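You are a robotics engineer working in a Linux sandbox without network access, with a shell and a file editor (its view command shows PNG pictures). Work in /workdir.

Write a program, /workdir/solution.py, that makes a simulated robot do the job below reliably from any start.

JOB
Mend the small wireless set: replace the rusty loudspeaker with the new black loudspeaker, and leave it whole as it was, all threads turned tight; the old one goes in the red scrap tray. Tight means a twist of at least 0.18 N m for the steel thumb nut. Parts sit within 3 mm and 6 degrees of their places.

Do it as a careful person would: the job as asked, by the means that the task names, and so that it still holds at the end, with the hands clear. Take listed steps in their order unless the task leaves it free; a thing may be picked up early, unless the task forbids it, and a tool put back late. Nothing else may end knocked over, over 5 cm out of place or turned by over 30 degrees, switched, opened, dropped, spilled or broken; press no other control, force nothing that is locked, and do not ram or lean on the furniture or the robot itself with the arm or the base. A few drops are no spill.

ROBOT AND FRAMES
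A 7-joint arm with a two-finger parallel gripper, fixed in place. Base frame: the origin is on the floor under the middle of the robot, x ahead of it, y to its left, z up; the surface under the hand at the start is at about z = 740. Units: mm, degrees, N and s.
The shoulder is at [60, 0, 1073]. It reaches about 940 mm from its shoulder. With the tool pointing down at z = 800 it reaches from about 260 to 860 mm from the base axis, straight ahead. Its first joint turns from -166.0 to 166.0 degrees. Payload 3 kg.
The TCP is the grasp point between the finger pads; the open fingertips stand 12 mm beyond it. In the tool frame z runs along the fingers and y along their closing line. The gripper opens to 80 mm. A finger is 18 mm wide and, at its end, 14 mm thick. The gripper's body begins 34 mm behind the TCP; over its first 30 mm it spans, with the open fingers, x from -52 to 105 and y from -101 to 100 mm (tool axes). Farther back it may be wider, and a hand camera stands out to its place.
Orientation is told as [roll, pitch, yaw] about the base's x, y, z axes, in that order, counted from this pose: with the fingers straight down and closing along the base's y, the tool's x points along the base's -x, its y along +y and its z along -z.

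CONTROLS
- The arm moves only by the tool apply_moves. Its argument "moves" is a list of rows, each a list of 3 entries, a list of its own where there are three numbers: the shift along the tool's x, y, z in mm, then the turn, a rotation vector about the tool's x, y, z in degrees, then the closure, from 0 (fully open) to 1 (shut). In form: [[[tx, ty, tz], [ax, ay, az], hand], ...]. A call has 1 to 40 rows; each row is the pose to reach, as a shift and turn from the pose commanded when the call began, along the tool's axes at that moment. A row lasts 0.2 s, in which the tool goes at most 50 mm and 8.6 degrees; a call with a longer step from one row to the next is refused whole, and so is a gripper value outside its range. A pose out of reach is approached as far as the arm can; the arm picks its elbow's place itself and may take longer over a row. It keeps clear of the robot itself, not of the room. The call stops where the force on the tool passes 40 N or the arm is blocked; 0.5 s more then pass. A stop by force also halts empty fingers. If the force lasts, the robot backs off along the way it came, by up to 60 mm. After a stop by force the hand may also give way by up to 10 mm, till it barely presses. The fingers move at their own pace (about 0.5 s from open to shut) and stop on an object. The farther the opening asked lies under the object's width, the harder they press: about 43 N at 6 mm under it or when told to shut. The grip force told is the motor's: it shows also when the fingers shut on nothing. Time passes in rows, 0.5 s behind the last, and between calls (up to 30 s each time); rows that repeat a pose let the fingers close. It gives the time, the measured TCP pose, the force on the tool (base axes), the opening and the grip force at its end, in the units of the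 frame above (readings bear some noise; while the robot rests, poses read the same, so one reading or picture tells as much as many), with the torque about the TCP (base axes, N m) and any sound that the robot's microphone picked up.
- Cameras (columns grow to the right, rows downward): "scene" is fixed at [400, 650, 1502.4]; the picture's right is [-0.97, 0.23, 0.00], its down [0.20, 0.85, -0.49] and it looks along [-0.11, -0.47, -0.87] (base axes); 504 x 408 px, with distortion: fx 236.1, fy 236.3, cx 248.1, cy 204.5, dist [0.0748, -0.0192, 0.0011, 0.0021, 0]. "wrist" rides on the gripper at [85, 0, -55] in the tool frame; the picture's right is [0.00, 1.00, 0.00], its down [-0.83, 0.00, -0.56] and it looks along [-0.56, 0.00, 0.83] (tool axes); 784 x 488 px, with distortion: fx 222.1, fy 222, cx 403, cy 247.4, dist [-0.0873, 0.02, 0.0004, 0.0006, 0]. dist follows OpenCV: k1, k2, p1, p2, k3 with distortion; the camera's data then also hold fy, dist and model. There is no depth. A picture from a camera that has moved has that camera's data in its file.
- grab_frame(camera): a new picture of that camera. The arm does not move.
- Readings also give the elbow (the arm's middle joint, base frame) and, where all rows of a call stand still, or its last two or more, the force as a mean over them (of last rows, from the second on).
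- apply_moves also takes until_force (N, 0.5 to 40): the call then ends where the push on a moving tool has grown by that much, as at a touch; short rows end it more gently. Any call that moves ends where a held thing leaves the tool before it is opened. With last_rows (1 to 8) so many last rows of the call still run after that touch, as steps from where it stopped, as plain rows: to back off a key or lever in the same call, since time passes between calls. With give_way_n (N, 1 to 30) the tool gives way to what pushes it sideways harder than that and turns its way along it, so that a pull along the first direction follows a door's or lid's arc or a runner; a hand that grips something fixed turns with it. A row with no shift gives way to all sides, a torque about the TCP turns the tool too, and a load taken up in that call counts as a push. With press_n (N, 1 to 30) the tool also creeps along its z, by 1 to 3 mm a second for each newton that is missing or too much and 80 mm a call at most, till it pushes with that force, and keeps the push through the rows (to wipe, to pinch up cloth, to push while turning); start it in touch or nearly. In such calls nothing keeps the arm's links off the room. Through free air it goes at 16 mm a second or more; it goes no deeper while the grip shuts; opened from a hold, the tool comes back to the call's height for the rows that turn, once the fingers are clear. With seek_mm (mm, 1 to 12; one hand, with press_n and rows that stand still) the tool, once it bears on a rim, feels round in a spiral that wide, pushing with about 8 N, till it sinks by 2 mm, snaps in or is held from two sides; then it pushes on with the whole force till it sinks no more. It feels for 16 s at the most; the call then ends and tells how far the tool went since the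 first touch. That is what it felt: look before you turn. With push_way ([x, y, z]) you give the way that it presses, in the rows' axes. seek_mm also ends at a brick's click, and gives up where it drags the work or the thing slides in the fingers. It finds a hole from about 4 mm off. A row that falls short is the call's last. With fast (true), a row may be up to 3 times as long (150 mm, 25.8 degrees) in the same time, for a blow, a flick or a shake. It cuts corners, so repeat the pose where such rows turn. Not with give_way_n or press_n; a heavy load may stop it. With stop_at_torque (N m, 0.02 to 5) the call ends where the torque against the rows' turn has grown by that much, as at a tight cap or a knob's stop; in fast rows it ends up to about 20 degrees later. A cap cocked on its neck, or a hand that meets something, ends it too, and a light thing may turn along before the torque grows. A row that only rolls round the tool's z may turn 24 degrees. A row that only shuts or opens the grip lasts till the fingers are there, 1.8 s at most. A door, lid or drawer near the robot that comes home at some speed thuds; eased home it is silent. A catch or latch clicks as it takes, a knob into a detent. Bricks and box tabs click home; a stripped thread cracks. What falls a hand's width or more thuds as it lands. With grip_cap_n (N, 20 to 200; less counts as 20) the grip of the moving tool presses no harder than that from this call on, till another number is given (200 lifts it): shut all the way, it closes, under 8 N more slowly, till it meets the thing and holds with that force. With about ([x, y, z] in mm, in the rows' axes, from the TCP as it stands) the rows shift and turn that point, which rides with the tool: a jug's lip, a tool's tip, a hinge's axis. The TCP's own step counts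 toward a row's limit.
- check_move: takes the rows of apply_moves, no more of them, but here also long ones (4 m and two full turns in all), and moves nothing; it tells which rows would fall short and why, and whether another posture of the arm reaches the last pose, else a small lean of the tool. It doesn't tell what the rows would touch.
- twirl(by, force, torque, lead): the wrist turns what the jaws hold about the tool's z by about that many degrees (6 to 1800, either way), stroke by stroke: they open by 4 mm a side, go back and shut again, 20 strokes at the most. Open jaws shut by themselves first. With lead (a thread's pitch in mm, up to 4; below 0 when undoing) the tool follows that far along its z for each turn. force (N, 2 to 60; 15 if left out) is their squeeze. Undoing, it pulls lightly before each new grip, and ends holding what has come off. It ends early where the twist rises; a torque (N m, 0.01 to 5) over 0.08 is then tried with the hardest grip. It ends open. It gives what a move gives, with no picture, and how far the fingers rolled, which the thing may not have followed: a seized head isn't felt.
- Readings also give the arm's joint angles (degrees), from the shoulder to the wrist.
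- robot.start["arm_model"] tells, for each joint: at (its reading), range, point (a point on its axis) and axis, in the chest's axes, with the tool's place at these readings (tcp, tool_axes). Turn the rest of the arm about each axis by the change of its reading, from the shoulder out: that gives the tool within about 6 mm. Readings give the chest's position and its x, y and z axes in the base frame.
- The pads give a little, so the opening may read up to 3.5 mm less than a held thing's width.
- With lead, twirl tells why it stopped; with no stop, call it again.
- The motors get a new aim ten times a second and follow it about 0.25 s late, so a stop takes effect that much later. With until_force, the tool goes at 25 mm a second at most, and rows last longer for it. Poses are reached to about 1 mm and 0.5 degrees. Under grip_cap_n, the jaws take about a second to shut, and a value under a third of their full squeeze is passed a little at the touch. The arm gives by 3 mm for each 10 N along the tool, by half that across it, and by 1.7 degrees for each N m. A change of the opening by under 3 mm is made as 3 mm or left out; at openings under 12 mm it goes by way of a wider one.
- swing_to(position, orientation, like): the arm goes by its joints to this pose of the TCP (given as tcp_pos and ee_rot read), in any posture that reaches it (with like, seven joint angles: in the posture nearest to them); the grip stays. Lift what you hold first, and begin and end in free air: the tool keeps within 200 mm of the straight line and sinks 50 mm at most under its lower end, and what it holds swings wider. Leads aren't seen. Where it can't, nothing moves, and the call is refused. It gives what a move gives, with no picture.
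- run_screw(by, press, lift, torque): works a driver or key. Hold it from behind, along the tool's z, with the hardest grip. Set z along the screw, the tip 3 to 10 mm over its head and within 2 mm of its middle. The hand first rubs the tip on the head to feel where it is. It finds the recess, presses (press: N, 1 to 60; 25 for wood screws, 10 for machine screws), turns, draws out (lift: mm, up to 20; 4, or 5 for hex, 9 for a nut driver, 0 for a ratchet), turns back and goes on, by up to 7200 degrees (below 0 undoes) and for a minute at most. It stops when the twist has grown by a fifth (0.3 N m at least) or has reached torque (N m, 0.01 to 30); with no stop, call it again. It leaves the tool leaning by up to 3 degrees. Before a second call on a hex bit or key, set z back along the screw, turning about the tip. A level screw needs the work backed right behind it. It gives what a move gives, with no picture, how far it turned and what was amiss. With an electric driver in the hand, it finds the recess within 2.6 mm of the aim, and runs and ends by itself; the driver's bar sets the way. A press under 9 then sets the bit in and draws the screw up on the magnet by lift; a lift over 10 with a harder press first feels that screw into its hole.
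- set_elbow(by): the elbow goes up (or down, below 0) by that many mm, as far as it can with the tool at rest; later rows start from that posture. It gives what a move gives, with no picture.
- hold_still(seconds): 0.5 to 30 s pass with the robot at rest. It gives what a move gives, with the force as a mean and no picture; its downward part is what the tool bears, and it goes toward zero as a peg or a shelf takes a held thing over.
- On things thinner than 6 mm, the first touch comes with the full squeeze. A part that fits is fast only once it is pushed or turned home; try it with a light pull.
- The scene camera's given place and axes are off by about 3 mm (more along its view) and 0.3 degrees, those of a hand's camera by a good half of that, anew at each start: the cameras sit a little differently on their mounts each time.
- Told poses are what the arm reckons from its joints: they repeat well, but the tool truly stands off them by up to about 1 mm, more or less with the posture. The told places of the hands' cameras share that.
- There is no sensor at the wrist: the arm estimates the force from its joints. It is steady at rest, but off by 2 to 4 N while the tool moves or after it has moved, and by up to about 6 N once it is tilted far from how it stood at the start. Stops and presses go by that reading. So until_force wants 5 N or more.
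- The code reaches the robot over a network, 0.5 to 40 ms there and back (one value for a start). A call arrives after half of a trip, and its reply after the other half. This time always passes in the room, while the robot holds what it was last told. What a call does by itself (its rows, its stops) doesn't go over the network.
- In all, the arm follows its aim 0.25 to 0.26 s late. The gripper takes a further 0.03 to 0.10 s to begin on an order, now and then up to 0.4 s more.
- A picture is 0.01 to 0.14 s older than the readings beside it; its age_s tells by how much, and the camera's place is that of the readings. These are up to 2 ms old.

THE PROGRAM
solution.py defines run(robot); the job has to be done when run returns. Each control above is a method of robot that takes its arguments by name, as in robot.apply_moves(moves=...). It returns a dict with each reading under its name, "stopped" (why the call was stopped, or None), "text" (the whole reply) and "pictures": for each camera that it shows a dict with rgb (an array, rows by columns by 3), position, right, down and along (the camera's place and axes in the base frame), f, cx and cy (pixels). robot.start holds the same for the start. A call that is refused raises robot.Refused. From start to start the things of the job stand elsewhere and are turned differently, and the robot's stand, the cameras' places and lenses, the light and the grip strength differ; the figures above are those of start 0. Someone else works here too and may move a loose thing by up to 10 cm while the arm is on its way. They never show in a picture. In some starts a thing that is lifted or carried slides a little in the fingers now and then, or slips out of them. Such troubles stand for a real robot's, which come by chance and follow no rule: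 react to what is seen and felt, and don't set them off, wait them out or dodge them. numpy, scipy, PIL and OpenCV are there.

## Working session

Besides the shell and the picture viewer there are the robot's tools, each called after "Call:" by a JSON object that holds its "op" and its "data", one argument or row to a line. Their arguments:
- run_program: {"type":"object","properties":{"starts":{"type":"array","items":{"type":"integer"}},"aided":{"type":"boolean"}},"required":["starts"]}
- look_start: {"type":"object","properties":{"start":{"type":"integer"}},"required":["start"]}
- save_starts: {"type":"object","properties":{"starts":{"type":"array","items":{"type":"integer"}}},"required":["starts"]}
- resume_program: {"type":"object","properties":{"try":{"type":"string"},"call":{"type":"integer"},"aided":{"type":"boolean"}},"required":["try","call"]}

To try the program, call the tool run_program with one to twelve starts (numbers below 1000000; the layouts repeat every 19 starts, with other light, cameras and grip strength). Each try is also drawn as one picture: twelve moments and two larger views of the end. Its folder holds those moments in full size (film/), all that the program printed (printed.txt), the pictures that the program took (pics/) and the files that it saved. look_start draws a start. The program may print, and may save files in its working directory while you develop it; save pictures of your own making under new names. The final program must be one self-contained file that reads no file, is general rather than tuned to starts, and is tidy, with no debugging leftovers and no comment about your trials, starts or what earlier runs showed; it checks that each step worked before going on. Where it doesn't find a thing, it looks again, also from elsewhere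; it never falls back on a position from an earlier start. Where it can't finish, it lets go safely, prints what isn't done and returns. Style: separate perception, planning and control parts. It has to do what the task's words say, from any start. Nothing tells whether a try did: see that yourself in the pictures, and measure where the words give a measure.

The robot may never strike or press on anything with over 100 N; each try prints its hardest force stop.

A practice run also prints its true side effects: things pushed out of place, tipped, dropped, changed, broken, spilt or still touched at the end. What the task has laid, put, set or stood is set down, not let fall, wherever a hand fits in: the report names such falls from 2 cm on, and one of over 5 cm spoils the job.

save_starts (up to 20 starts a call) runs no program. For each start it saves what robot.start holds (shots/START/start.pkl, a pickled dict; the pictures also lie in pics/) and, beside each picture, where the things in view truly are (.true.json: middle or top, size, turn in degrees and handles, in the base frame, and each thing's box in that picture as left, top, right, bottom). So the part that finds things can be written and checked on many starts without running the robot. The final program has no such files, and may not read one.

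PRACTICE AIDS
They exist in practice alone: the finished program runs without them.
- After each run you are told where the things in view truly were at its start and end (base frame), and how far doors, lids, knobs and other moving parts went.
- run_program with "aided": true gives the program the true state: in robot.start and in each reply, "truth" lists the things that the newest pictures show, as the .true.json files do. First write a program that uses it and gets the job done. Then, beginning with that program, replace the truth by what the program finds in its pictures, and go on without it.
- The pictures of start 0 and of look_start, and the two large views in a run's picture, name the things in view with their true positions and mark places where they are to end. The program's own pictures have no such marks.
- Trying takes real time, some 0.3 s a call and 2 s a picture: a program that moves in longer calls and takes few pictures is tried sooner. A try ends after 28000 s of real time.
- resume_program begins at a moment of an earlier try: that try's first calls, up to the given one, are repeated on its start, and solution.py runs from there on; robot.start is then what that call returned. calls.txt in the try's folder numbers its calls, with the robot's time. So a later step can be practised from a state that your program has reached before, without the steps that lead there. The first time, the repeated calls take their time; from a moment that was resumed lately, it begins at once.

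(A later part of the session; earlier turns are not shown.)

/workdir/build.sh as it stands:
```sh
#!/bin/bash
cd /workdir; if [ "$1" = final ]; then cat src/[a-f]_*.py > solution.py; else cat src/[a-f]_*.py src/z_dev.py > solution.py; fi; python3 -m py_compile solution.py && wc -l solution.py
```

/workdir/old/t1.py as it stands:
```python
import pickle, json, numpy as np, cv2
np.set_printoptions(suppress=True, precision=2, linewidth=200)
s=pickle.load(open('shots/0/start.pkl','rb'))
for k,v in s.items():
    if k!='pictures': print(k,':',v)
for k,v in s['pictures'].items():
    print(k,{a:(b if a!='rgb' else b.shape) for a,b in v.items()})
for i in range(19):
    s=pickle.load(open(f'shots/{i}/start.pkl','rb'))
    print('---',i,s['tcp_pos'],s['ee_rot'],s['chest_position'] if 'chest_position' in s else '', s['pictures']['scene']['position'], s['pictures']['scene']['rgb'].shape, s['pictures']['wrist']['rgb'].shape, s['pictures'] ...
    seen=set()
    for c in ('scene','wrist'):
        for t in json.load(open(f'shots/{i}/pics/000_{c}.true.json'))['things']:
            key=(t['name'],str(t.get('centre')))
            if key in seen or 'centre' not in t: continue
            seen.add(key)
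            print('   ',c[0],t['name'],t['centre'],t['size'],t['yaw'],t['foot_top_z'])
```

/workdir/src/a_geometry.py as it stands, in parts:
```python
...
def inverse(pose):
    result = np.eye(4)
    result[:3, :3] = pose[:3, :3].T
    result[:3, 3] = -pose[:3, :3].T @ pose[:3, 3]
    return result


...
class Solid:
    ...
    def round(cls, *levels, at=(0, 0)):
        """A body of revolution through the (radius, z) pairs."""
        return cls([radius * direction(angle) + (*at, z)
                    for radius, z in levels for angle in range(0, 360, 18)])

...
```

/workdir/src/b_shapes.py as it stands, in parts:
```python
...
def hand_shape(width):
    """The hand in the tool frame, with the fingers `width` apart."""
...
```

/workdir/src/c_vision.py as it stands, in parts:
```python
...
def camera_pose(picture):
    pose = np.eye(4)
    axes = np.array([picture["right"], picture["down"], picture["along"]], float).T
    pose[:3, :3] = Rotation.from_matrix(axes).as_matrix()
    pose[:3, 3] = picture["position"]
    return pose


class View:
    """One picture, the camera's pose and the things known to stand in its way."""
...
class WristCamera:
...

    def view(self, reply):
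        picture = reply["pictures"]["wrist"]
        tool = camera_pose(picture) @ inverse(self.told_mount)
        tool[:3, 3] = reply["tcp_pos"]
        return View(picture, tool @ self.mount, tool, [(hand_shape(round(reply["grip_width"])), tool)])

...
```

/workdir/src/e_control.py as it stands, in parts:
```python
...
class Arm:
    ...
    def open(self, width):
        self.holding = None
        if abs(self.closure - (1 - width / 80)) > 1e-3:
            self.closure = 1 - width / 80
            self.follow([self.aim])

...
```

```bash
cd /workdir; cat src/f_job.py src/z_dev.py; cat dev.py
```

```text
# =============================================================================
# The job
# =============================================================================

SURE, LIKELY = 0.62, 0.45        # ratings at which a sighting is taken at once, or for want of better
THREAD_RISE = 6.0                # a nut comes off after rising this far, one mm a turn
NUT_TORQUE = 0.3
LOOK_HEIGHT = TABLE + 220
PROBES = [np.zeros(3)] + [radius * direction(360 * (k + 0.5 * (radius > 2)) / count)
                          for radius, count in ((1.5, 6), (2.9, 10)) for k in range(count)]


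class Job:
    def __init__(self, robot):
        self.robot = robot
        self.kinematics = Kinematics(robot.start)
        self.arm = Arm(robot, self.kinematics)
        self.camera = WristCamera(robot.start)
        self.scene = Scene(self.kinematics)
        self.palette = None
        self.held = None
        self.waiting = []            # parts that will still need a parking place

    # ---- looking ------------------------------------------------------------

    def look(self):
        return self.camera.view(self.robot.grab_frame(camera="wrist"))

    def look_from(self, position, twist=0.0, pitch=0.0):
        yaw = self.kinematics.polar(position)[1] - twist
        self.arm.travel(self.kinematics.drawn_in(tool_frame(position, yaw, pitch)))
        return self.look()

    def finder(self, views, part):
        others = self.scene.things(part, *(self.scene.parts if part is self.scene.cabinet else ()))
        if part is self.scene.cabinet:
            others += [(other.shape, other.pose) for other in self.scene.parts if other.seated and other.kind == "nut"]
        if self.held not in (None, part):
            for view in views:
                view.blockers[1:] = [(self.held.shape, view.tool @ self.held.in_hand)]
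        return Finder(views, part.shape, self.palette, others)

    def survey(self):
        """Find the set, calibrate the camera on it, then find the rest and map the bench."""
        kinematics, scene = self.kinematics, self.scene
        bearings = [-15, 30, 75]
        if kinematics.polar(self.arm.pose[:3, 3])[1] > 30:
            bearings.reverse()
        self.arm.open(80)
        views = [self.look_from(kinematics.place(430, bearing, TABLE + 320)) for bearing in bearings]
        cover = self.scan(views, COVER, TABLE + SEATS["cover"], 0.75)
        scene.cabinet = scene.add("cabinet", CABINET, raised(cover, -SEATS["cover"]))
        self.cover = scene.add_seated("back cover", COVER)
        self.nuts = [scene.add_seated("thumb nut", NUT, side * STUD_U) for side in (-1, 1)]
        self.calibrate()
        for view in views:
            view.camera = view.tool @ self.camera.mount
        border = carry(scene.cabinet.pose, [point for radius in (170, 190, 210) for point in around(radius, 0, 60)])
        self.palette = Palette(np.vstack([view.sample(view.project(border)[None])[0][view.sees(border, scene.things())]
                                          for view in views]))
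        self.new = scene.add("new loudspeaker", NEW_SPEAKER, self.scan(views, NEW_SPEAKER, TABLE, SURE))
        self.tray = scene.add("scrap tray", TRAY, self.scan(views, TRAY, TABLE, LIKELY))
        scene.set_bench(BenchMap(views, self.palette, scene.things()))

    def scan(self, views, shape, height, enough):
        """Search the whole bench for a shape, adding views until it is found."""
        further = [(600, bearing) for bearing in (50, 10, -30, 90)] + [(430, -60), (430, 120)]
        sightings = []
        while True:
            for view in views[len(sightings):]:
                ahead = self.kinematics.place(620, self.kinematics.polar(view.tool[:3, 3])[1], height)
                finder = Finder([view], shape, self.palette, self.scene.things())
                sightings.append(finder.search(frame(ahead), 380, shape.symmetry / 2)[0])
            best = max(sightings, key=lambda sighting: sighting.rating)
            if best.rating >= enough:
                return best.pose
            if not further:
                raise Trouble(f"the {shape.name} was not found")
            views.append(self.look_from(self.kinematics.place(*further.pop(0), TABLE + 320)))

    def calibrate(self):
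        """Look at the cover's slots from all round to learn where the camera sits."""
        scene = self.scene
        for _ in range(3):
            views = []
            for along, height, twist, pitch in ((0, 230, 0, 25), (50, 190, 90, 0), (0, 200, 0, -15), (-50, 190, 0, 0),
                                                (-50, 190, -90, 0), (50, 190, -180, 0)):
                views.append(self.look_from(carry(scene.cabinet.pose, (along, 0, height)), twist, pitch))
            finder = self.finder(views[-1:], self.cover)
            pose = finder.search(self.cover.pose, 140, 20)[0].pose
            mount = self.camera.mount
            sighting = self.camera.calibrate(views, COVER, pose, finder.others)
            scene.place_cabinet(frame((*sighting.pose[:2, 3], TABLE), yaw_of(sighting.pose)))
            if sighting.rating > 0.8:
                return
            self.camera.mount = mount
        raise Trouble("the camera could not be calibrated")

    def spot(self, part, view, radius=130):
        """Update a part's pose from a view, if it shows there."""
        if part.seated:
            return self.spot_seated(part, view)
        finder = self.finder([view], part)
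        best = finder.search(part.pose, 20, 6 if part.shape.symmetry else 0)[0]
        if best.rating < SURE:
            for tilt in part.shape.tilts:
                guess = frame((*part.pose[:2, 3], TABLE), yaw_of(part.pose)) @ part.shape.resting(tilt)
                turn = part.shape.symmetry / 2 if tilt % 180 == 0 else 180
                found = [sighting for sighting in finder.search(guess, radius, turn) if self.plausible(part, sighting.pose)]
                best = max([best] + found, key=lambda sighting: sighting.rating)
        if best.rating >= LIKELY:
            part.pose = best.pose
        return best.rating >= LIKELY

    def plausible(self, part, pose):
        """A part lies on the bench and not inside something else."""
        return self.scene.bench.holds(pose) and all(
            gap(pose, other.pose) > 20 for other in self.scene.parts if other is not part and other.in_hand is None)

    def spot_seated(self, part, view):
        if not self.spot_cabinet(view):
            return False
        sighting = self.finder([view], part).refine(part.pose, (2, 2, 0, 0, 0, 1 if part.shape.symmetry else 0))
        if sighting.rating >= LIKELY and gap(sighting.pose, part.pose) < 3:
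            part.pose = sighting.pose
        return True

    def spot_cabinet(self, view):
        """Update the cabinet's pose, going by the cover while that is on."""
        scene = self.scene
        mark = self.cover if self.cover.seated else scene.cabinet
        finder = self.finder([view], mark)
        if mark is self.cover:
            finder.others = [(NUT, nut.pose) for nut in self.nuts if nut.seated]
        best = finder.search(mark.pose, 25, 3)[0]
        if best.rating < (0.9 if mark is self.cover else 0.75):
            best = max([best, finder.search(mark.pose, 140, 45)[0]], key=lambda sighting: sighting.rating)
        if best.rating >= SURE:
            scene.place_cabinet(frame((*best.pose[:2, 3], TABLE), yaw_of(best.pose)))
        return best.rating >= SURE

    def locate(self, part):
        """Find a part from where the hand is, or else from other viewpoints."""
        if self.spot(part, self.look()):
            return
        self.arm.open(80)
        centre = part.pose[:3, 3] * (1, 1, 0)
        for height, twist, pitch in ((220, 0, 10), (220, -150, 10), (300, -70, 15), (300, 70, 15)):
            if self.spot(part, self.look_from(centre + UP * (TABLE + height), twist, pitch), radius=height):
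                return
        raise Trouble(f"the {part.name} was not found")

    def measure_held(self, view):
        """Update where the held part sits between the fingers."""
        part = self.held
        finder = Finder([view], part.shape, self.palette, [(CABINET, self.scene.cabinet.pose)])
        pose = view.tool @ part.in_hand
        upright = frame(carry(view.tool, (0, 0, 6)), tool_angles(view.tool)[0])
        turn = {"cover": 8, "shelf": 0.5}.get(part.kind, 0)
        best = finder.refine(pose, (2, 0.5, 0.4, 0.3, 0.7, turn), upright)
        if best.rating < 0.7:
            starts = [moved(pose, (0, 0, -slide, 0, tip, 0), upright) for slide in (0, 4, 8) for tip in (0, -8, 8)]
            if part.kind == "cover":
                starts += [turned(raised(pose, -slide), angle) for slide in (0, 5) for angle in (-8, -4, 4, 8)]
            loose = max((finder.refine(start, (4, 0.5, 4, 0.5, 5, turn), upright, (9, 6, 4, 2.5, 1.5, 1.5)) for start in starts),
                        key=lambda sighting: sighting.rating)
            if loose.rating > best.rating + 0.06:
                best = loose
        if best.rating >= 0.35:
            part.in_hand = inverse(view.tool) @ best.pose
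        return best.rating

    def sits_right(self, part):
        """Look whether a part that was let go lies on its seat."""
        view = self.look()
        part.seated = True
        part.pose = seat = self.scene.cabinet.pose @ part.seat
        sighting = self.finder([view], part).refine(seat, (1.5, 1.5, 3, 1, 1, 2 if part.shape.symmetry else 0))
        offset = twist_of(inverse(seat) @ sighting.pose)
        return sighting.rating >= LIKELY and np.linalg.norm(offset[:3]) < 3 and np.linalg.norm(offset[3:]) < 4

    # ---- handling -----------------------------------------------------------

    def reach_for(self, part, choose):
        """Bring the open fingers round a part, following it if it is moved meanwhile."""
        arm = self.arm
        tool = choose(part, arm.aim)
        low = max(TABLE + STUD_TOP + 26 - tool[2, 3], 30) if part.seated else 30
        high = LOOK_HEIGHT - tool[2, 3] if part.seated else 110
        grip = inverse(part.pose) @ tool
        arm.open(part.grip.opening)
        for height in (high, low):
            before = part.pose
            hover = raised(part.pose @ grip, height)
            arm.travel(self.kinematics.drawn_in(hover) if height == high else hover)
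            parked_at = arm.aim
            self.locate(part)
            change = twist_of(inverse(before) @ part.pose)
            if arm.aim is not parked_at or np.linalg.norm(change[:3]) > 10 or np.linalg.norm(change[3:]) > 8:
                return False
        tool = part.pose @ grip
        if gap(arm.aim, tool) > 1.5:
            arm.move(raised(tool, low))
        touched = arm.feel(raised(tool, 10), 9, step=5)
        if not touched:
            arm.aim = arm.pose
            touched = arm.feel(tool, 9, step=3) and arm.pose[2, 3] > tool[2, 3] + 2
        if touched:
            arm.move(raised(arm.aim, tool[2, 3] + low - arm.aim[2, 3]))
        return not touched

    def take(self, part, choose):
        """Grip a part where it lies."""
        arm = self.arm
        for _ in range(8):
            if self.reach_for(part, choose):
                if arm.shut(part.grip.width):
                    self.hold(part)
                    return
                arm.open(part.grip.opening)
                arm.move(raised(arm.aim, 90))
        raise Trouble(f"the {part.name} could not be gripped")

    def hold(self, part):
        part.in_hand = inverse(self.arm.pose) @ part.pose
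        part.in_hand[1, 3] = 0.0
        part.seated = False
        self.held = part

    def let_go(self, rise):
        part, self.held = self.held, None
        part.pose, part.in_hand = self.arm.pose @ part.in_hand, None
        self.arm.open(part.grip.opening)
        self.arm.move(raised(self.arm.aim, rise))

    def carry_to(self, pose):
        """Bring the held part to a pose."""
        part = self.held
        tool = pose @ inverse(part.in_hand)
        self.arm.travel(tool, hanging=max(12, tool[2, 3] - carry(pose, part.shape.corners)[:, 2].min()))

    def set_down(self, pose):
        """Put the held part on a surface; tells whether it met that at the right height."""
        arm, part = self.arm, self.held
        self.carry_to(raised(pose, 45))
        self.measure_held(self.look())
        tool = pose @ inverse(part.in_hand)
        if not arm.feel(raised(tool, 7), 8, step=5):
            arm.feel(raised(tool, -5), 5, step=1.5)
        if arm.pose[2, 3] > tool[2, 3] + 5:
            arm.move(raised(tool, 60))
            return False
        self.let_go(90)
        part.pose = pose
        return True

    def park(self):
        """Set the held part down on bare bench."""
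        part, avoid = self.held, []
        self.waiting = [other for other in self.waiting if other is not part]
        for _ in range(4):
            pose = self.scene.parking_pose(part, self.waiting, self.arm.aim, avoid)
            if self.set_down(pose):
                return self.locate(part)
            avoid.append((part.shape, pose))
        raise Trouble(f"the {part.name} could not be set down")

    def lift_out(self):
        """Draw the held part up until it is clear of the studs."""
        arm, part = self.arm, self.held
        rise = TABLE + STUD_TOP + 12 - (arm.pose @ part.in_hand)[2, 3]
        if arm.feel(raised(arm.aim, rise), 16, step=5):
            raise Trouble(f"the {part.name} does not come free")

    def find_way_in(self, entry, seat):
        """Feel the held part past the point, `entry` over its seat, where it has to be lined up.

        `seat()` gives the seat's pose.  Returns the tool's pose for the part on its seat.
        """
        arm, part = self.arm, self.held
        top = TABLE + STUD_TOP - seat()[2, 3]
        for _ in range(3):
            before = self.scene.cabinet.pose
            self.carry_to(raised(seat(), top + 65))
            view = self.look()
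            self.measure_held(view)
            self.spot_cabinet(view)
            if gap(before, self.scene.cabinet.pose) < 10:
                break
        self.carry_to(raised(seat(), top + 14))
        if entry < top and arm.feel(raised(seat(), entry + 14) @ inverse(part.in_hand), 9, step=5):
            raise Trouble(f"something is in the way of the {part.name}")
        for number, offset in enumerate(PROBES):
            if number % 3 == 0:
                view = self.look()
                self.measure_held(view)
                self.refine_cabinet(view)
            tool = shifted(seat() @ inverse(part.in_hand), offset)
            arm.settle(raised(tool, entry + 3))
            arm.feel(raised(tool, entry - 6), 6, step=1.5)
            if arm.pose[2, 3] < tool[2, 3] + entry - 2.8:
                return tool
            arm.move(raised(arm.aim, 10))
        raise Trouble(f"the {part.name} does not go onto its seat")

    def refine_cabinet(self, view):
        scene = self.scene
        sighting = self.finder([view], scene.cabinet).refine(scene.cabinet.pose, (0.4, 0.4, 0, 0, 0, 0.15), reaches=(3, 2, 1.5))
< truncated lines 309-356 >
...  if stopped or rise == 0:
                seen = self.nut_rise(nut, rise)
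                rise = rise if seen is None else max(seen, 0)
            axis = carry(seat, UP * (rise + nut.grip.height - 0.5))
            arm.move(shifted(arm.aim, axis - arm.aim[:3, 3]))
            arm.roll(max(arm.roll_room()[0], -290))
            if rise < 0.7 and (stopped or rise < 0.3) and arm.tighten(NUT_TORQUE):
                arm.open(nut.grip.opening)
                arm.move(raised(arm.aim, 60))
                return
            if not arm.shut(nut.grip.width, 25):
                break
        raise Trouble("a thumb nut could not be turned tight")

    def remove(self, part):
        """Take a part out of the cabinet and keep it in the hand."""
        arm = self.arm
        self.take(part, self.scene.grip_for_removal)
        if part.kind == "nut":
            self.unscrew(part)
            part.in_hand = inverse(arm.pose) @ frame(carry(arm.pose, UP * part.grip.height))
            arm.shut(part.grip.width)
        elif part.kind == "clamp":
            level, pivot = clamp_grip(part.pose, tool_angles(arm.aim)[0])
            swing = twist_of(inverse(frame(pivot)) @ level @ inverse(arm.aim) @ frame(pivot))
            arm.follow([raised(moved(arm.aim, swing * share, frame(pivot)), (CLAMP_BITE + 11) * share)
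                        for share in (1 / 3, 2 / 3, 1)])
            part.in_hand = inverse(level) @ raised(part.pose, -4)
        self.lift_out()
        self.measure_held(self.look())

    def scrap(self):
        """Lay the held loudspeaker in the tray."""
        scene, part = self.scene, self.held

        def places(in_hand):
            return [(penalty, [frame(position, yaw) @ inverse(in_hand)])
                    for penalty, position in scene.tray_spots(self.tray) for yaw in range(0, 360, 15)]

        def leaning_grip(part, now):
            outward = self.kinematics.polar(self.tray.pose[:3, 3])[1]
            options = []
            for lean in (0, 6, 12, 18, 24, 30):
                grip = tool_frame(UP * (part.grip.height - 0.1 * lean), 0, lean)
                options += [(2 * lean + penalty, [turned(part.pose, yaw) @ grip, frame(position, outward + 180 + swing) @ grip])
                            for penalty, position in scene.tray_spots(self.tray) for swing in (0, 20) for yaw in range(0, 360, 30)]
            return scene._first(scene.choose(options, part.grip.opening, [part], now), part)

        chosen = scene.choose(places(part.in_hand), part.grip.opening, now=self.arm.aim)
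        if chosen is None:
            self.park()
            self.take(part, leaning_grip)
            self.arm.move(raised(self.arm.aim, 40))
            chosen = scene.choose(places(part.in_hand), part.grip.opening, now=self.arm.aim)
        if chosen is None or not self.set_down(chosen[0] @ part.in_hand):
            raise Trouble("the old loudspeaker could not be laid in the tray")

    def fit(self, part):
        """Bring a part from the bench to its seat."""
        arm, scene = self.arm, self.scene
        if part.kind == "speaker":
            self.reach_over(part)
        self.take(part, scene.grip_for_fitting)
        arm.move(raised(arm.aim, 25))
        turn, short = (0, 0) if part.shape.symmetry or part.kind == "speaker" else scene.fitting_turn(part, arm.aim)
        entry = 4.0 if part.kind == "speaker" else STUD_TOP - SEATS[part.kind]
        tool = self.find_way_in(entry, lambda: turned(scene.cabinet.pose @ part.seat, turn))
        if part.kind == "nut":
            arm.feel(raised(tool, THREAD_RISE - 3), 6, step=1.5)
            self.screw_down(part)
        else:
            if part.kind != "speaker" and not arm.feel(raised(tool, short + 6), 14, step=5):
                arm.feel(raised(tool, short or -4), 7, step=1.5)
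            self.let_go(TABLE + STUD_TOP + 60 - arm.aim[2, 3])
        if not self.sits_right(part):
            print(f"the {part.name} does not sit right")

    def reach_over(self, speaker):
        """Find a loudspeaker and the direction of its label."""
        self.arm.open(80)
        view = self.look_from(carry(speaker.pose, UP * 130), 0, 20)
        self.locate(speaker)
        speaker.pose = frame(speaker.pose[:3, 3], label_yaw(view, speaker.pose))

    def run(self):
        scene = self.scene
        self.survey()
        self.shelf = Part("shelf", SHELF, None)
        self.waiting = [self.cover, self.shelf, *self.nuts]
        for part in (*self.nuts, self.cover):
            self.remove(part)
            self.park()
        self.arm.open(80)
        view = self.look_from(carry(scene.cabinet.pose, UP * 220))
        self.spot_cabinet(view)
        self.waiting = []
        shelf = scene.add_seated("shelf", SHELF)
        finder = self.finder([view], shelf)
        turn = max((0, 180), key=lambda turn: finder.refine(turned(shelf.pose, turn)).rating)
        shelf.seat = turned(shelf.seat, turn)
        shelf.pose = scene.cabinet.pose @ shelf.seat
        self.remove(shelf)
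        self.park()
        clamps = [scene.add_seated("clamp", CLAMP, side * STUD_U) for side in (-1, 1)]
        old = scene.add_seated("old loudspeaker", OLD_SPEAKER)
        for clamp in clamps:
            self.remove(clamp)
            self.park()
        self.arm.open(80)
        view = self.look_from(carry(scene.cabinet.pose, UP * 170), 0, 25)
        self.spot(old, view)
        self.new.seat = turned(old.seat, label_yaw(view, old.pose) - yaw_of(scene.cabinet.pose))
        self.spot(self.tray, self.look_from(carry(self.tray.pose, UP * 260)))
        self.remove(old)
        self.scrap()
        self.look()
        for part in (self.new, *clamps[::-1], shelf, self.cover, *self.nuts):
            self.fit(part)
        self.arm.open(80)
        self.look_from(carry(scene.cabinet.pose, UP * 260))


def run(robot):
    job = Job(robot)
    try:
        job.run()
    except Trouble as trouble:
        print("Not done:", trouble)


# ---- development logging
import pickle, time, traceback
np.set_printoptions(suppress=True, precision=2, linewidth=220)
TRUE={'nut':'steel thumb nut','cover':'midget back cover','shelf':'plywood shelf','clamp':'white speaker clamp','speaker':'loudspeaker','tray':'red scrap tray','cabinet':'midget radio cabinet'}
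class Tap:
    def __init__(s,r): s.r=r; s.start=r.start; s.Refused=r.Refused; s.n=0; s.pics=[]; s.last=r.start; s.f=open('calls.log','w'); s.job=None; s.truth=[]
    def __getattr__(s,name):
        def call(**kw):
            rep=getattr(s.r,name)(**kw); s.n+=1; s.last=rep; s.truth=rep.get('truth',[])
            o={k:v for k,v in kw.items() if k not in('moves','like','camera','position','orientation')}
            s.f.write(f"{s.n} {name[:5]} {len(kw.get('moves',()))} {o} t{rep['t']} {rep['tcp_pos']} {rep['ee_rot']} F{rep['wrist_force']} T{rep['wrist_torque']} w{rep['grip_width']} J{np.round(rep['joint angles']).astype(int).tolist()} {(rep['stopped'] or '')[:90]}\n"); s.f.flush()
            if name=='grab_frame':
                m={k:v for k,v in rep.items() if k!='pictures'}; m['pictures']={'wrist':{k:v for k,v in rep['pictures']['wrist'].items() if k!='rgb'}}; j=s.job
                m.update(n=s.n,mount=j.camera.mount,bench=j.palette.bench if j.palette else None,parts=[(p.name,p.pose,p.in_hand,p.seated) for p in j.scene.parts])
                s.pics.append(m)
            return rep
        return call
    def say(s,*a):
        print(f"[{s.n} t{s.last['t']:.0f} p{len(s.pics)-1}]",*a); s.f.write('   # '+' '.join(map(str,a))+'\n')
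    def err(s,part,pose):
        c=carry(pose,(0,0,(part.shape.corners[:,2].max())/2))
        if part.kind=='cabinet': T=[t for t in s.truth if t['name']==TRUE['cabinet']]
        else: T=[t for t in s.truth if TRUE[part.kind] in t['name'] and 'centre' in t and 'goal' not in t['name']]
        if not T: return ''
        t=min(T,key=lambda t:np.linalg.norm(c-t['centre'])); tc=np.array(t['centre'])
        if part.kind=='cabinet': tc=tc+7*direction(t['yaw']+90)
        return f"err{np.round(c-tc,1)} dyaw{wrap(yaw_of(pose)-t['yaw'],part.shape.symmetry or 360) if part.shape.symmetry or part.kind=='speaker' else 0:.1f} tilt{tilt_of(pose):.1f}/{t['tilt']}"
def run(robot):
    tap=Tap(robot); job=Job(tap); tap.job=job; R=[]
    def hook(cls,name,after=None,before=None):
        f=getattr(cls,name)
        def g(self,*a,**k):
            if before: before(self,*a)
            r=f(self,*a,**k)
            if after: after(r,self,*a)
            return r
        setattr(cls,name,g)
    hook(Finder,'refine',lambda r,*a:R.append(r.rating))
    def top():
        v=f"{max(R):.2f}/{len(R)}" if R else ''; R.clear(); return v
    hook(Job,'spot',lambda r,j,p,*a:tap.say(' spot',p.name,r,top(),p.pose[:3,3],tap.err(p,p.pose)),lambda *a:R.clear())
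    hook(Job,'spot_cabinet',lambda r,j,*a:tap.say('  cab',r,top(),j.scene.cabinet.pose[:2,3],round(yaw_of(j.scene.cabinet.pose),2),tap.err(j.scene.cabinet,j.scene.cabinet.pose)),lambda *a:R.clear())
    hook(Job,'refine_cabinet',lambda r,j,*a:tap.say('  cab+',top(),j.scene.cabinet.pose[:2,3],round(yaw_of(j.scene.cabinet.pose),2)),lambda *a:R.clear())
    hook(Job,'measure_held',lambda r,j,v:tap.say(' held',j.held.name,round(r,2),len(R),j.held.in_hand[:3,3],'w',j.arm.width,tap.err(j.held,v.tool@j.held.in_hand)),lambda *a:R.clear())
    hook(Job,'nut_rise',lambda r,j,n,near:tap.say(' rise',r and round(r,2),'expected',round(near,2),top()),lambda *a:R.clear())
    hook(Job,'sits_right',lambda r,j,p:tap.say(' sits',p.name,r,top(),tap.err(p,p.pose)),lambda *a:R.clear())
    hook(Job,'scan',lambda r,j,v,sh,*a:tap.say(' scan',sh.name,top(),len(v),r[:3,3],round(yaw_of(r),1)),lambda *a:R.clear())
    hook(WristCamera,'calibrate',lambda r,c,*a:tap.say(' calib',round(r.rating,2),twist_of(inverse(c.told_mount)@c.mount),r.pose[:3,3]))
    hook(Arm,'settle',lambda r,a,t,*x:tap.say(' settle',a.pose[:3,3]-t[:3,3]))
    hook(Arm,'shut',lambda r,a,*x:r or tap.say(' shut MISSED',a.width))
    hook(Arm,'tighten',lambda r,a,*x:tap.say(' tighten',r,a.reading['stopped'],a.reading.get('fingers rolled')))
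    hook(Scene,'set_bench',lambda r,s,b:cv2.imwrite('bench.png',(np.dstack([b.mat,b.bare,b.cluttered])*200).astype(np.uint8)[::-1]))
    for n in('remove','fit','take','park','scrap','stand_up','recover'):
        if hasattr(Job,n): hook(Job,n,None,lambda j,*a,n=n:tap.say(n.upper(),a[0].name if a and hasattr(a[0],'name') else ''))
    hook(Job,'set_down',lambda r,j,p:tap.say(' set_down',r,p[:3,3]))
    t0=time.process_time()
    try: main(job) if 'main' in globals() else job.run()
    except Exception: tap.say('EXCEPTION'); print(traceback.format_exc()[-1500:])
    tap.say('END cpu',round(time.process_time()-t0))
    pickle.dump(dict(start={k:v for k,v in robot.start.items() if k!='pictures'},told=job.camera.told_mount,mount=job.camera.mount,pics=tap.pics),open('meta.pkl','wb'))
import json,pickle,glob,sys,time
exec(''.join(open(f).read() for f in sorted(glob.glob('/workdir/src/[a-d]_*.py'))))
np.set_printoptions(suppress=True, precision=2, linewidth=200)
def loadpic(path):
    c=json.load(open(path[:-4]+'.json')); c['rgb']=cv2.imread(path)[...,::-1].copy(); return c
_st=pickle.load(open('/workdir/shots/14/start.pkl','rb'))
M14=inverse(tool_frame(_st['tcp_pos'],*_st['ee_rot'][::-1]))@camera_pose(_st['pictures']['wrist'])
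def old(name,width=80,fix=np.zeros(6)):
    r,n=name.split('/'); p=loadpic(f'/workdir/runs/{r}_start14/pics/{n}_wrist.png'); cam=camera_pose(p); tool=cam@inverse(M14)
    return View(p,cam@motion(fix),tool,[(hand_shape(width),tool)])
def draw(view,items,others=(),sc=2,crop=True,gain=1.3,pad=25,size=None):
    P=[]
    for shape,pose in items:
        t=Trace(view,shape,pose,1.5,others); px=view.project(carry(pose,t.points)); m=t.misses(view.lens,inverse(view.camera)@pose)
        P+=[(p,(0,255,0) if abs(e)<.7 and tr>.5 else (0,0,255)) for p,e,tr in zip(px,m,t.trust)]
    im=np.clip(view.image[...,::-1]*gain,0,255).astype(np.uint8); lo=np.zeros(2,int); hi=view.lens.size
    if crop and P:
        A=np.array([p for p,_ in P]); lo=np.maximum(A.min(0)-pad,0).astype(int); hi=np.minimum(A.max(0)+pad,hi).astype(int)
    if size: sc=min(size/(hi-lo))
    im=cv2.resize(im[lo[1]:hi[1],lo[0]:hi[0]],None,fx=sc,fy=sc,interpolation=cv2.INTER_CUBIC)
    for p,c in P: cv2.circle(im,tuple((((p-lo+.5)*sc-.5)*8).astype(int)),8,c,-1,cv2.LINE_AA,3)
    return im
def sheet(ims,cols=2,out='/workdir/v/a.png'):
    H=max(i.shape[0] for i in ims); W=max(i.shape[1] for i in ims)
    ims=[cv2.copyMakeBorder(i,0,H-i.shape[0]+3,0,W-i.shape[1]+3,0) for i in ims]
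    while len(ims)%cols: ims.append(ims[0]*0)
    cv2.imwrite(out,np.vstack([np.hstack(ims[r:r+cols]) for r in range(0,len(ims),cols)]))
def dims(make,D,keys,obs,spread=(5,5,0,0,0,5),it=4,mount=None):
    """obs: list of (views,pose,others). joint fit of dims and poses (and mount)."""
    D=dict(D); obs=[list(o) for o in obs]; spread=np.array(spread,float); fr=np.flatnonzero(spread)
    from scipy.optimize import least_squares
    fix=np.zeros(6)
    for reach in [5,3,2]+[1.5]*it:
        sh=make(D); T=[]
        for k,(views,pose,others) in enumerate(obs):
            for v in views:
                t=Trace(v,sh,pose,reach,others); eye=carry(inverse(pose),v.eye)
                G=[]
                for key in keys:
                    s2=make({**D,key:D[key]+1e-3}); hid=Shape.hides; Shape.hides=lambda s,e,p,g:np.zeros(len(p),bool)
                    a=sh.outline(eye)[:,:3]; b=s2.outline(eye)[:,:3]; Shape.hides=hid
                    if len(a)!=len(b): G.append(t.points*0); continue
                    idx=np.argmin(np.linalg.norm(t.points[:,None]-a[None],axis=2),1); G.append((b-a)[idx]/1e-3)
                T.append((k,v,t,np.array(G).reshape(len(keys),len(t.points),3)))
        n=len(keys)
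        def f(x):
            r=[]
            for k,v,t,G in T:
                tw=np.zeros(6); tw[fr]=x[n+6+k*len(fr):n+6+(k+1)*len(fr)]
                P=carry(inverse(v.camera@motion(x[n:n+6] if mount else np.zeros(6)))@obs[k][1]@motion(tw),t.points+np.tensordot(x[:n],G,1))
                r.append(((v.lens.project(P)-t.found)*t.normals).sum(1)*np.sqrt(t.trust*t.weight/6))
            return np.concatenate(r+[x*0.01])
        s=least_squares(f,np.zeros(n+6+len(fr)*len(obs)),loss='cauchy',f_scale=.25*reach); x=s.x
        for i,key in enumerate(keys): D[key]+=x[i]
        for k in range(len(obs)):
            tw=np.zeros(6); tw[fr]=x[n+6+k*len(fr):n+6+(k+1)*len(fr)]; obs[k][1]=obs[k][1]@motion(tw)
        if mount:
            for v in {id(v):v for _,v,_,_ in T}.values(): v.camera=v.camera@motion(x[n:n+6])
            fix=twist_of(motion(fix)@motion(x[n:n+6]))
    print({k:round(float(D[k]),2) for k in keys},'med',round(np.median(abs(s.fun)),3),'fix',fix if mount else '')
    for o in obs: print('   ',o[1][:3,3],round(yaw_of(o[1]),2),round(tilt_of(o[1]),2))
    return D,[o[1] for o in obs],fix
```

```bash
cd /workdir; sed -n 305,360p src/f_job.py; cat t1.py | head -80; ls runs | tail -5; cat shots/7/pics/*scene.true.json 2>/dev/null | head -c 5000; ls shots/7 shots/7/*
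```

```text
    def refine_cabinet(self, view):
        scene = self.scene
        sighting = self.finder([view], scene.cabinet).refine(scene.cabinet.pose, (0.4, 0.4, 0, 0, 0, 0.15), reaches=(3, 2, 1.5))
        if sighting.rating >= LIKELY and not self.cover.seated:
            scene.place_cabinet(sighting.pose)

    # ---- the steps ----------------------------------------------------------

    def nut_rise(self, nut, near):
        """How high the nut between the open fingers stands over its seat."""
        seat = self.scene.cabinet.pose @ nut.seat
        finder = Finder([self.look()], NUT, self.palette)
        starts = [raised(seat, rise) for rise in (near, 0, 3, THREAD_RISE)]
        best = max((finder.refine(start, (0.5, 0.5, 3, 0, 0, 0)) for start in starts), key=lambda sighting: sighting.rating)
        return best.pose[2, 3] - seat[2, 3] if best.rating >= 0.35 else None

    def unscrew(self, nut):
        """Turn the gripped nut until it is loose on its stud."""
        arm = self.arm
        rise, checked = 0.0, False
        for _ in range(20):
            angle = max(arm.roll_room()[0], -290)
            lift = np.clip(THREAD_RISE - rise, 0, -angle / 360)
            turned_by, _ = arm.roll(angle, -lift)
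            rise -= turned_by / 360
            if rise > THREAD_RISE + 0.8 and checked:
                return
            arm.open(36)
            if rise > THREAD_RISE - 1.5 and not checked:
                seen = self.nut_rise(nut, rise)
                checked = seen is not None and seen > rise - 0.8
                if seen is not None and not checked:
                    arm.move(raised(arm.aim, seen - min(rise, THREAD_RISE)))
                    rise = seen
            arm.roll(-turned_by)
            if not arm.shut(nut.grip.width, 30):
                break
        raise Trouble("a thumb nut does not come off")

    def screw_down(self, nut):
        """Turn the nut, which rests on its stud between the fingers, down and tight."""
        arm = self.arm
        seat = self.scene.cabinet.pose @ nut.seat
        rise = THREAD_RISE
        self.held, nut.in_hand = None, None
        for _ in range(20):
            angle = min(arm.roll_room()[1], 290)
            turned_by, stopped = arm.roll(angle, min(angle / 360, rise + 0.3), stop_at_torque=NUT_TORQUE, grip_cap_n=25)
            rise = max(rise - turned_by / 360, 0)
            arm.open(36)
            if stopped or rise == 0:
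                seen = self.nut_rise(nut, rise)
                rise = rise if seen is None else max(seen, 0)
            axis = carry(seat, UP * (rise + nut.grip.height - 0.5))
            arm.move(shifted(arm.aim, axis - arm.aim[:3, 3]))
from dev import *
for s in range(19):
    st=pickle.load(open(f'shots/{s}/start.pkl','rb')); K=Kinematics(st); sc=Scene(K)
    T=json.load(open(f'shots/{s}/pics/000_scene.true.json'))['things']+json.load(open(f'shots/{s}/pics/000_wrist.true.json'))['things']
    g=lambda n:[t for t in T if t['name']==n][0]
    c=g('midget radio cabinet'); sc.cabinet=sc.add('cab',CABINET,frame(np.r_[c['centre'][:2],740]+7*direction(c['yaw']+90),c['yaw']))
    out=[]; t0=time.time()
    for sh,al in((NUT,72),(NUT,-72),(COVER,0),(SHELF,0),(CLAMP,72),(CLAMP,-72),(OLD_SPEAKER,0)):
        p=sc.add_seated(sh.name,sh,al)
        try:
            tool=sc.grip_for_removal(p,None); q=K.posture(tool); out.append(f'{sh.name[:3]} J7={q[6]:.0f} J5={q[4]:.0f} c={sc.clearance(tool,p.grip.opening,p):.1f}')
        except Trouble as e: out.append(sh.name+' FAIL')
        if sh is CLAMP:
            p.in_hand=inverse(clamp_grip(p.pose,0)[0])@p.pose; sp=sc.add_seated('s',OLD_SPEAKER)
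            try: out.append(str(np.round(sc.fitting_turn(p,None))))
            except Trouble: out.append('NOFIT')
            sc.parts.pop()
        sc.parts.pop()
    print(s,round(time.time()-t0,1),' | '.join(out))
013_start14
014_start14
015_start14
016_start14
017_start14
{"time_s": 0.0, "things": [{"name": "midget radio cabinet", "centre": [771.0, 291.0, 798.0], "size": [249.0, 194.0, 116.0], "yaw": -62.0, "tilt": 0, "foot_top_z": [740.0, 856.0], "box": [164, 184, 215, 248]}, {"name": "new black loudspeaker", "centre": [405.0, 506.0, 764.0], "size": [120.0, 120.0, 48.0], "yaw": -86.0, "tilt": 0, "foot_top_z": [740.0, 788.0], "box": [242, 273, 273, 309]}, {"name": "midget back cover", "centre": [777.0, 295.0, 848.0], "size": [227.0, 157.0, 23.0], "yaw": -62.0, "tilt": 0, "foot_top_z": [836.0, 859.0], "box": [167, 186, 207, 236]}, {"name": "steel thumb nut", "centre": [743.0, 358.0, 848.0], "size": [26.0, 26.0, 15.0], "yaw": -62.0, "tilt": 0, "foot_top_z": [840.0, 855.0], "box": [183, 218, 190, 225]}, {"name": "steel thumb nut", "centre": [811.0, 231.0, 848.0], "size": [26.0, 26.0, 15.0], "yaw": -62.0, "tilt": 0, "foot_top_z": [840.0, 855.0], "box": [182, 191, 189, 197]}, {"name": "red scrap tray", "top": [576.0, 663.0, 744.0], "size": [150.0, 150.0], "yaw": 135.0}]}shots/7/start.pkl

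shots/7:
pics
start.pkl

shots/7/pics:
000_scene.json
000_scene.png
000_scene.true.json
000_wrist.json
000_wrist.png
000_wrist.true.json
```

View /workdir/start0/pics/000_scene.png

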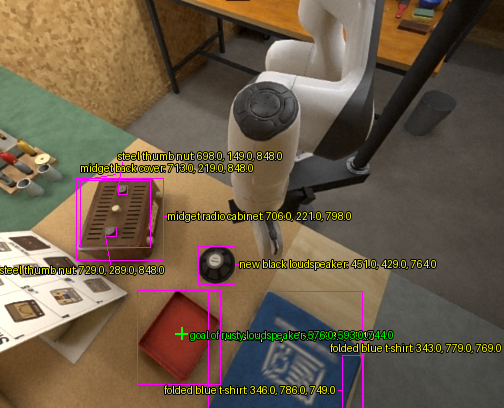

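```bash
cd /workdir; ./build.sh
```

```text
1792 solution.py
```

Call:
{"op": "run_program", "data": {
  "starts": [14],
  "aided": true
}}

```text
start 14: the program crashed; ended at 2 s after 3 calls; force stops 0; side effects: none; picture: runs/018_start14/film.png
truly, at the start (base frame, mm): midget radio cabinet middle [654.0, -214.0, 798.0], turned -81.0 degrees; new black loudspeaker middle [707.0, 63.0, 764.0], turned -76.0 degrees; midget back cover middle [661.0, -213.0, 848.0], turned -81.0 degrees; steel thumb nut middle [649.0, -142.0, 848.0], turned -81.0 degrees; steel thumb nut middle [672.0, -284.0, 848.0], turned -81.0 degrees; red scrap tray top [926.0, 112.0, 744.0], turned 90.0 degrees
truly, at the end (base frame, mm): midget radio cabinet middle [654.0, -214.0, 798.0], turned -81.0 degrees; new black loudspeaker middle [707.0, 63.0, 764.0], turned -76.0 degrees; midget back cover middle [661.0, -213.0, 848.0], turned -81.0 degrees; steel thumb nut middle [649.0, -142.0, 848.0], turned -81.0 degrees; steel thumb nut middle [672.0, -284.0, 848.0], turned -81.0 degrees; red scrap tray top [926.0, 112.0, 744.0], turned 90.0 degrees
Traceback (most recent call last):
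  File "solution.py", line 1789, in run
    try: main(job) if 'main' in globals() else job.run()
                                               ~~~~~~~^^
  File "solution.py", line 1689, in run
    self.survey()
    ~~~~~~~~~~~^^
  File "solution.py", line 1297, in survey
    views = [self.look_from(kinematics.place(430, bearing, TABLE + 320)) for bearing in bearings]
             ~~~~~~~~~~~~~~^^^^^^^^^^^^^^^^^^^^^^^^^^^^^^^^^^^^^^^^^^^^^
  File "solution.py", line 1279, in look_from
    return self.look()
           ~~~~~~~~~^^
  File "solution.py", line 1274, in look
    return self.camera.view(self.robot.grab_frame(camera="wrist"))
                            ~~~~~~~~~~~~~~~~~~~~~^^^^^^^^^^^^^^^^
  File "solution.py", line 1743, in call
    s.f.write(f"{s.n} {name[:5]} {len(kw.get('moves',()))} {o} t{rep['t']} {rep['tcp_pos']} {rep['ee_rot']} F{rep['wrist_force']} T{rep['wrist_torque']} w{rep['grip_width']} J{np.round(rep['joint angles']).astype(int).tolist()} {(rep['stopped'] or '')[:90]}\n"); s.f.flush()
                                                                 ~~~^^^^^
KeyError: 't'

During handling of the above exception, another exception occurred:

Traceback (most recent call last):
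  File "solution.py", line 1790, in run
    except Exception: tap.say('EXCEPTION'); print(traceback.format_exc()[-1500:])
                      ~~~~~~~^^^^^^^^^^^^^
  File "solution.py", line 1751, in say
    print(f"[{s.n} t{s.last['t']:.0f} p{len(s.pics)-1}]",*a); s.f.write('   # '+' '.join(map(str,a))+'\n')
                     ~~~~~~^^^^^
KeyError: 't'
```

```bash
cd /workdir; cat runs/018_start14/calls.txt runs/018_start14/calls.log; ls runs/018_start14 runs/018_start14/pics; cat runs/018_start14/pics/*wrist.json | head -c 1500; grep -n "grab_frame" -A6 lib0.py | head -40; grep -rn "keys" runs/00[2-4]_start14/printed.txt | head
```

```text
1 1.6 s swing_to
2 2.3 s apply_moves
3 2.3 s grab_frame
1 swing 0 {} t1.6 [475.3, -111.3, 1059.4] [-0.1, -0.3, -15.0] F[0.3, -0.6, -2.0] T[0.04, 0.07, 0.07] w80.0 J[-14, -20, -1, 142, 0, 58, 0] 
2 apply 1 {} t2.3 [475.5, -111.2, 1059.8] [0.0, -0.3, -14.9] F[0.1, -0.6, -1.4] T[0.04, 0.02, 0.01] w80.0 J[-14, -20, -1, 141, 0, 58, 0] 
runs/018_start14:
calls.log
calls.txt
film
film.png
pics
printed.txt
solution.py

runs/018_start14/pics:
000_scene.json
000_scene.png
000_wrist.json
000_wrist.png
003_wrist.json
003_wrist.png
{"position": [399.5, -208.5, 1185.1], "right": [-0.0004, 1.0, -0.001], "down": [0.8259, 0.0008, 0.5637], "along": [0.5637, -0.0007, -0.8259], "f": 222.1, "cx": 403.0, "cy": 247.4, "fy": 222.0, "dist": [-0.0873, 0.02, 0.0004, 0.0006, 0], "model": "radial", "age_s": 0.042}{"position": [392.9, -90.0, 1115.0], "right": [0.2569, 0.9664, -0.0003], "down": [0.7965, -0.2115, 0.5665], "along": [0.5474, -0.1457, -0.8241], "f": 222.1, "cx": 403.0, "cy": 247.4, "fy": 222.0, "dist": [-0.0873, 0.02, 0.0004, 0.0006, 0], "model": "radial", "age_s": 0.022}34:        r=s.r.grab_frame(camera=cam); c=r['pictures'][cam]
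35-        if name: pickle.dump(r,open(name+'.pkl','wb'))
36-        return r
37-def find(truth,name): return [t for t in truth if t['name']==name and 'centre' in t]
38-def show(r):
39-    for t in r['truth']:
40-        if not any(w in t['name'] for w in ('shirt','valve','drum')) and 'tray' not in t['name'] and 'leaflet' not in t['name']: print('   ',t['name'],[v for k,v in t.items() if k not in('box','name')])
runs/002_start14/printed.txt:14:chest axes: [[1.0, 0.0, 0.0001], [0.0, 1.0, 0.0], [-0.0001, 0.0, 1.0]] dict_keys(['stopped', 'text', 't', 'tcp_pos', 'ee_rot', 'wrist_force', 'wrist_torque', 'grip_width', 'finger_force', 'joint angles', 'elbow', "joints allow a turn about the tool's z of", 'chest position', 'chest axes', 'truth', 'pictures']) dict_keys([])
```

```bash
cd /workdir; python3 - <<'E'
import re
def sub(f,a,b):
    s=open(f).read(); assert s.count(a)==1,(f,a,s.count(a)); open(f,'w').write(s.replace(a,b))
sub('src/c_vision.py','''    def view(self, reply):
        picture = reply["pictures"]["wrist"]
        tool = camera_pose(picture) @ inverse(self.told_mount)
        tool[:3, 3] = reply["tcp_pos"]
        return View(picture, tool @ self.mount, tool, [(hand_shape(round(reply["grip_width"])), tool)])''','''    def view(self, picture, finger_width):
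        tool = camera_pose(picture) @ inverse(self.told_mount)
        return View(picture, tool @ self.mount, tool, [(hand_shape(round(finger_width)), tool)])''')
sub('src/f_job.py','self.camera.view(self.robot.grab_frame(camera="wrist"))','self.camera.view(self.robot.grab_frame(camera="wrist")["pictures"]["wrist"], self.arm.width)')
sub('src/z_dev.py',"s.n+=1; s.last=rep; s.truth","s.n+=1; s.last={**s.last,**rep}; rep0=rep; rep=s.last; s.truth")
sub('src/z_dev.py',"            return rep\n","            return rep0\n")
E
cat > ed.py <<'E'
def sub(f,a,b,n=1):
    f='/workdir/src/'+[x for x in __import__('os').listdir('/workdir/src') if x.startswith(f+'_')][0]
    s=open(f).read(); assert s.count(a)==n,(f,a,s.count(a)); open(f,'w').write(s.replace(a,b))
E
./build.sh
```

```text
1790 solution.py
```

Call:
{"op": "run_program", "data": {
  "starts": [14],
  "aided": true
}}

```text
start 14: the program ran to its end; ended at 39 s after 25 calls; force stops 0; side effects: none; picture: runs/019_start14/film.png
truly, at the start (base frame, mm): midget radio cabinet middle [654.0, -214.0, 798.0], turned -81.0 degrees; new black loudspeaker middle [707.0, 63.0, 764.0], turned -76.0 degrees; midget back cover middle [661.0, -213.0, 848.0], turned -81.0 degrees; steel thumb nut middle [649.0, -142.0, 848.0], turned -81.0 degrees; steel thumb nut middle [672.0, -284.0, 848.0], turned -81.0 degrees; red scrap tray top [926.0, 112.0, 744.0], turned 90.0 degrees
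truly, at the end (base frame, mm): midget radio cabinet middle [654.0, -214.0, 798.0], turned -81.0 degrees; new black loudspeaker middle [707.0, 63.0, 764.0], turned -76.0 degrees; midget back cover middle [661.0, -213.0, 848.0], turned -81.0 degrees; steel thumb nut middle [649.0, -142.0, 848.0], turned -81.0 degrees; steel thumb nut middle [672.0, -284.0, 848.0], turned -81.0 degrees; red scrap tray top [926.0, 112.0, 744.0], turned 90.0 degrees
[24 t38 p7] EXCEPTION
n run
    try: main(job) if 'main' in globals() else job.run()
                                               ~~~~~~~^^
  File "solution.py", line 1687, in run
    self.survey()
    ~~~~~~~~~~~^^
  File "solution.py", line 1296, in survey
    cover = self.scan(views, COVER, TABLE + SEATS["cover"], 0.75)
  File "solution.py", line 1764, in g
    r=f(self,*a,**k)
  File "solution.py", line 1324, in scan
    views.append(self.look_from(self.kinematics.place(*further.pop(0), TABLE + 320)))
                 ~~~~~~~~~~~~~~^^^^^^^^^^^^^^^^^^^^^^^^^^^^^^^^^^^^^^^^^^^^^^^^^^^^^
  File "solution.py", line 1276, in look_from
    self.arm.travel(self.kinematics.drawn_in(tool_frame(position, yaw, pitch)))
    ~~~~~~~~~~~~~~~^^^^^^^^^^^^^^^^^^^^^^^^^^^^^^^^^^^^^^^^^^^^^^^^^^^^^^^^^^^^
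  File "solution.py", line 1183, in travel
    self._swing(last)
    ~~~~~~~~~~~^^^^^^
  File "solution.py", line 1190, in _swing
    reply = self.robot.swing_to(position=target[:3, 3].tolist(), orientation=tool_angles(target)[::-1].tolist(),
                                like=self.kinematics.posture(target).tolist())
  File "solution.py", line 1739, in call
    rep=getattr(s.r,name)(**kw); s.n+=1; s.last={**s.last,**rep}; rep0=rep; rep=s.last; s.truth=rep.get('truth',[])
           ~~~~~~~~~~~~^^
Refused: it found no way there; nothing moved

[24 t38 p7] END cpu 10
```

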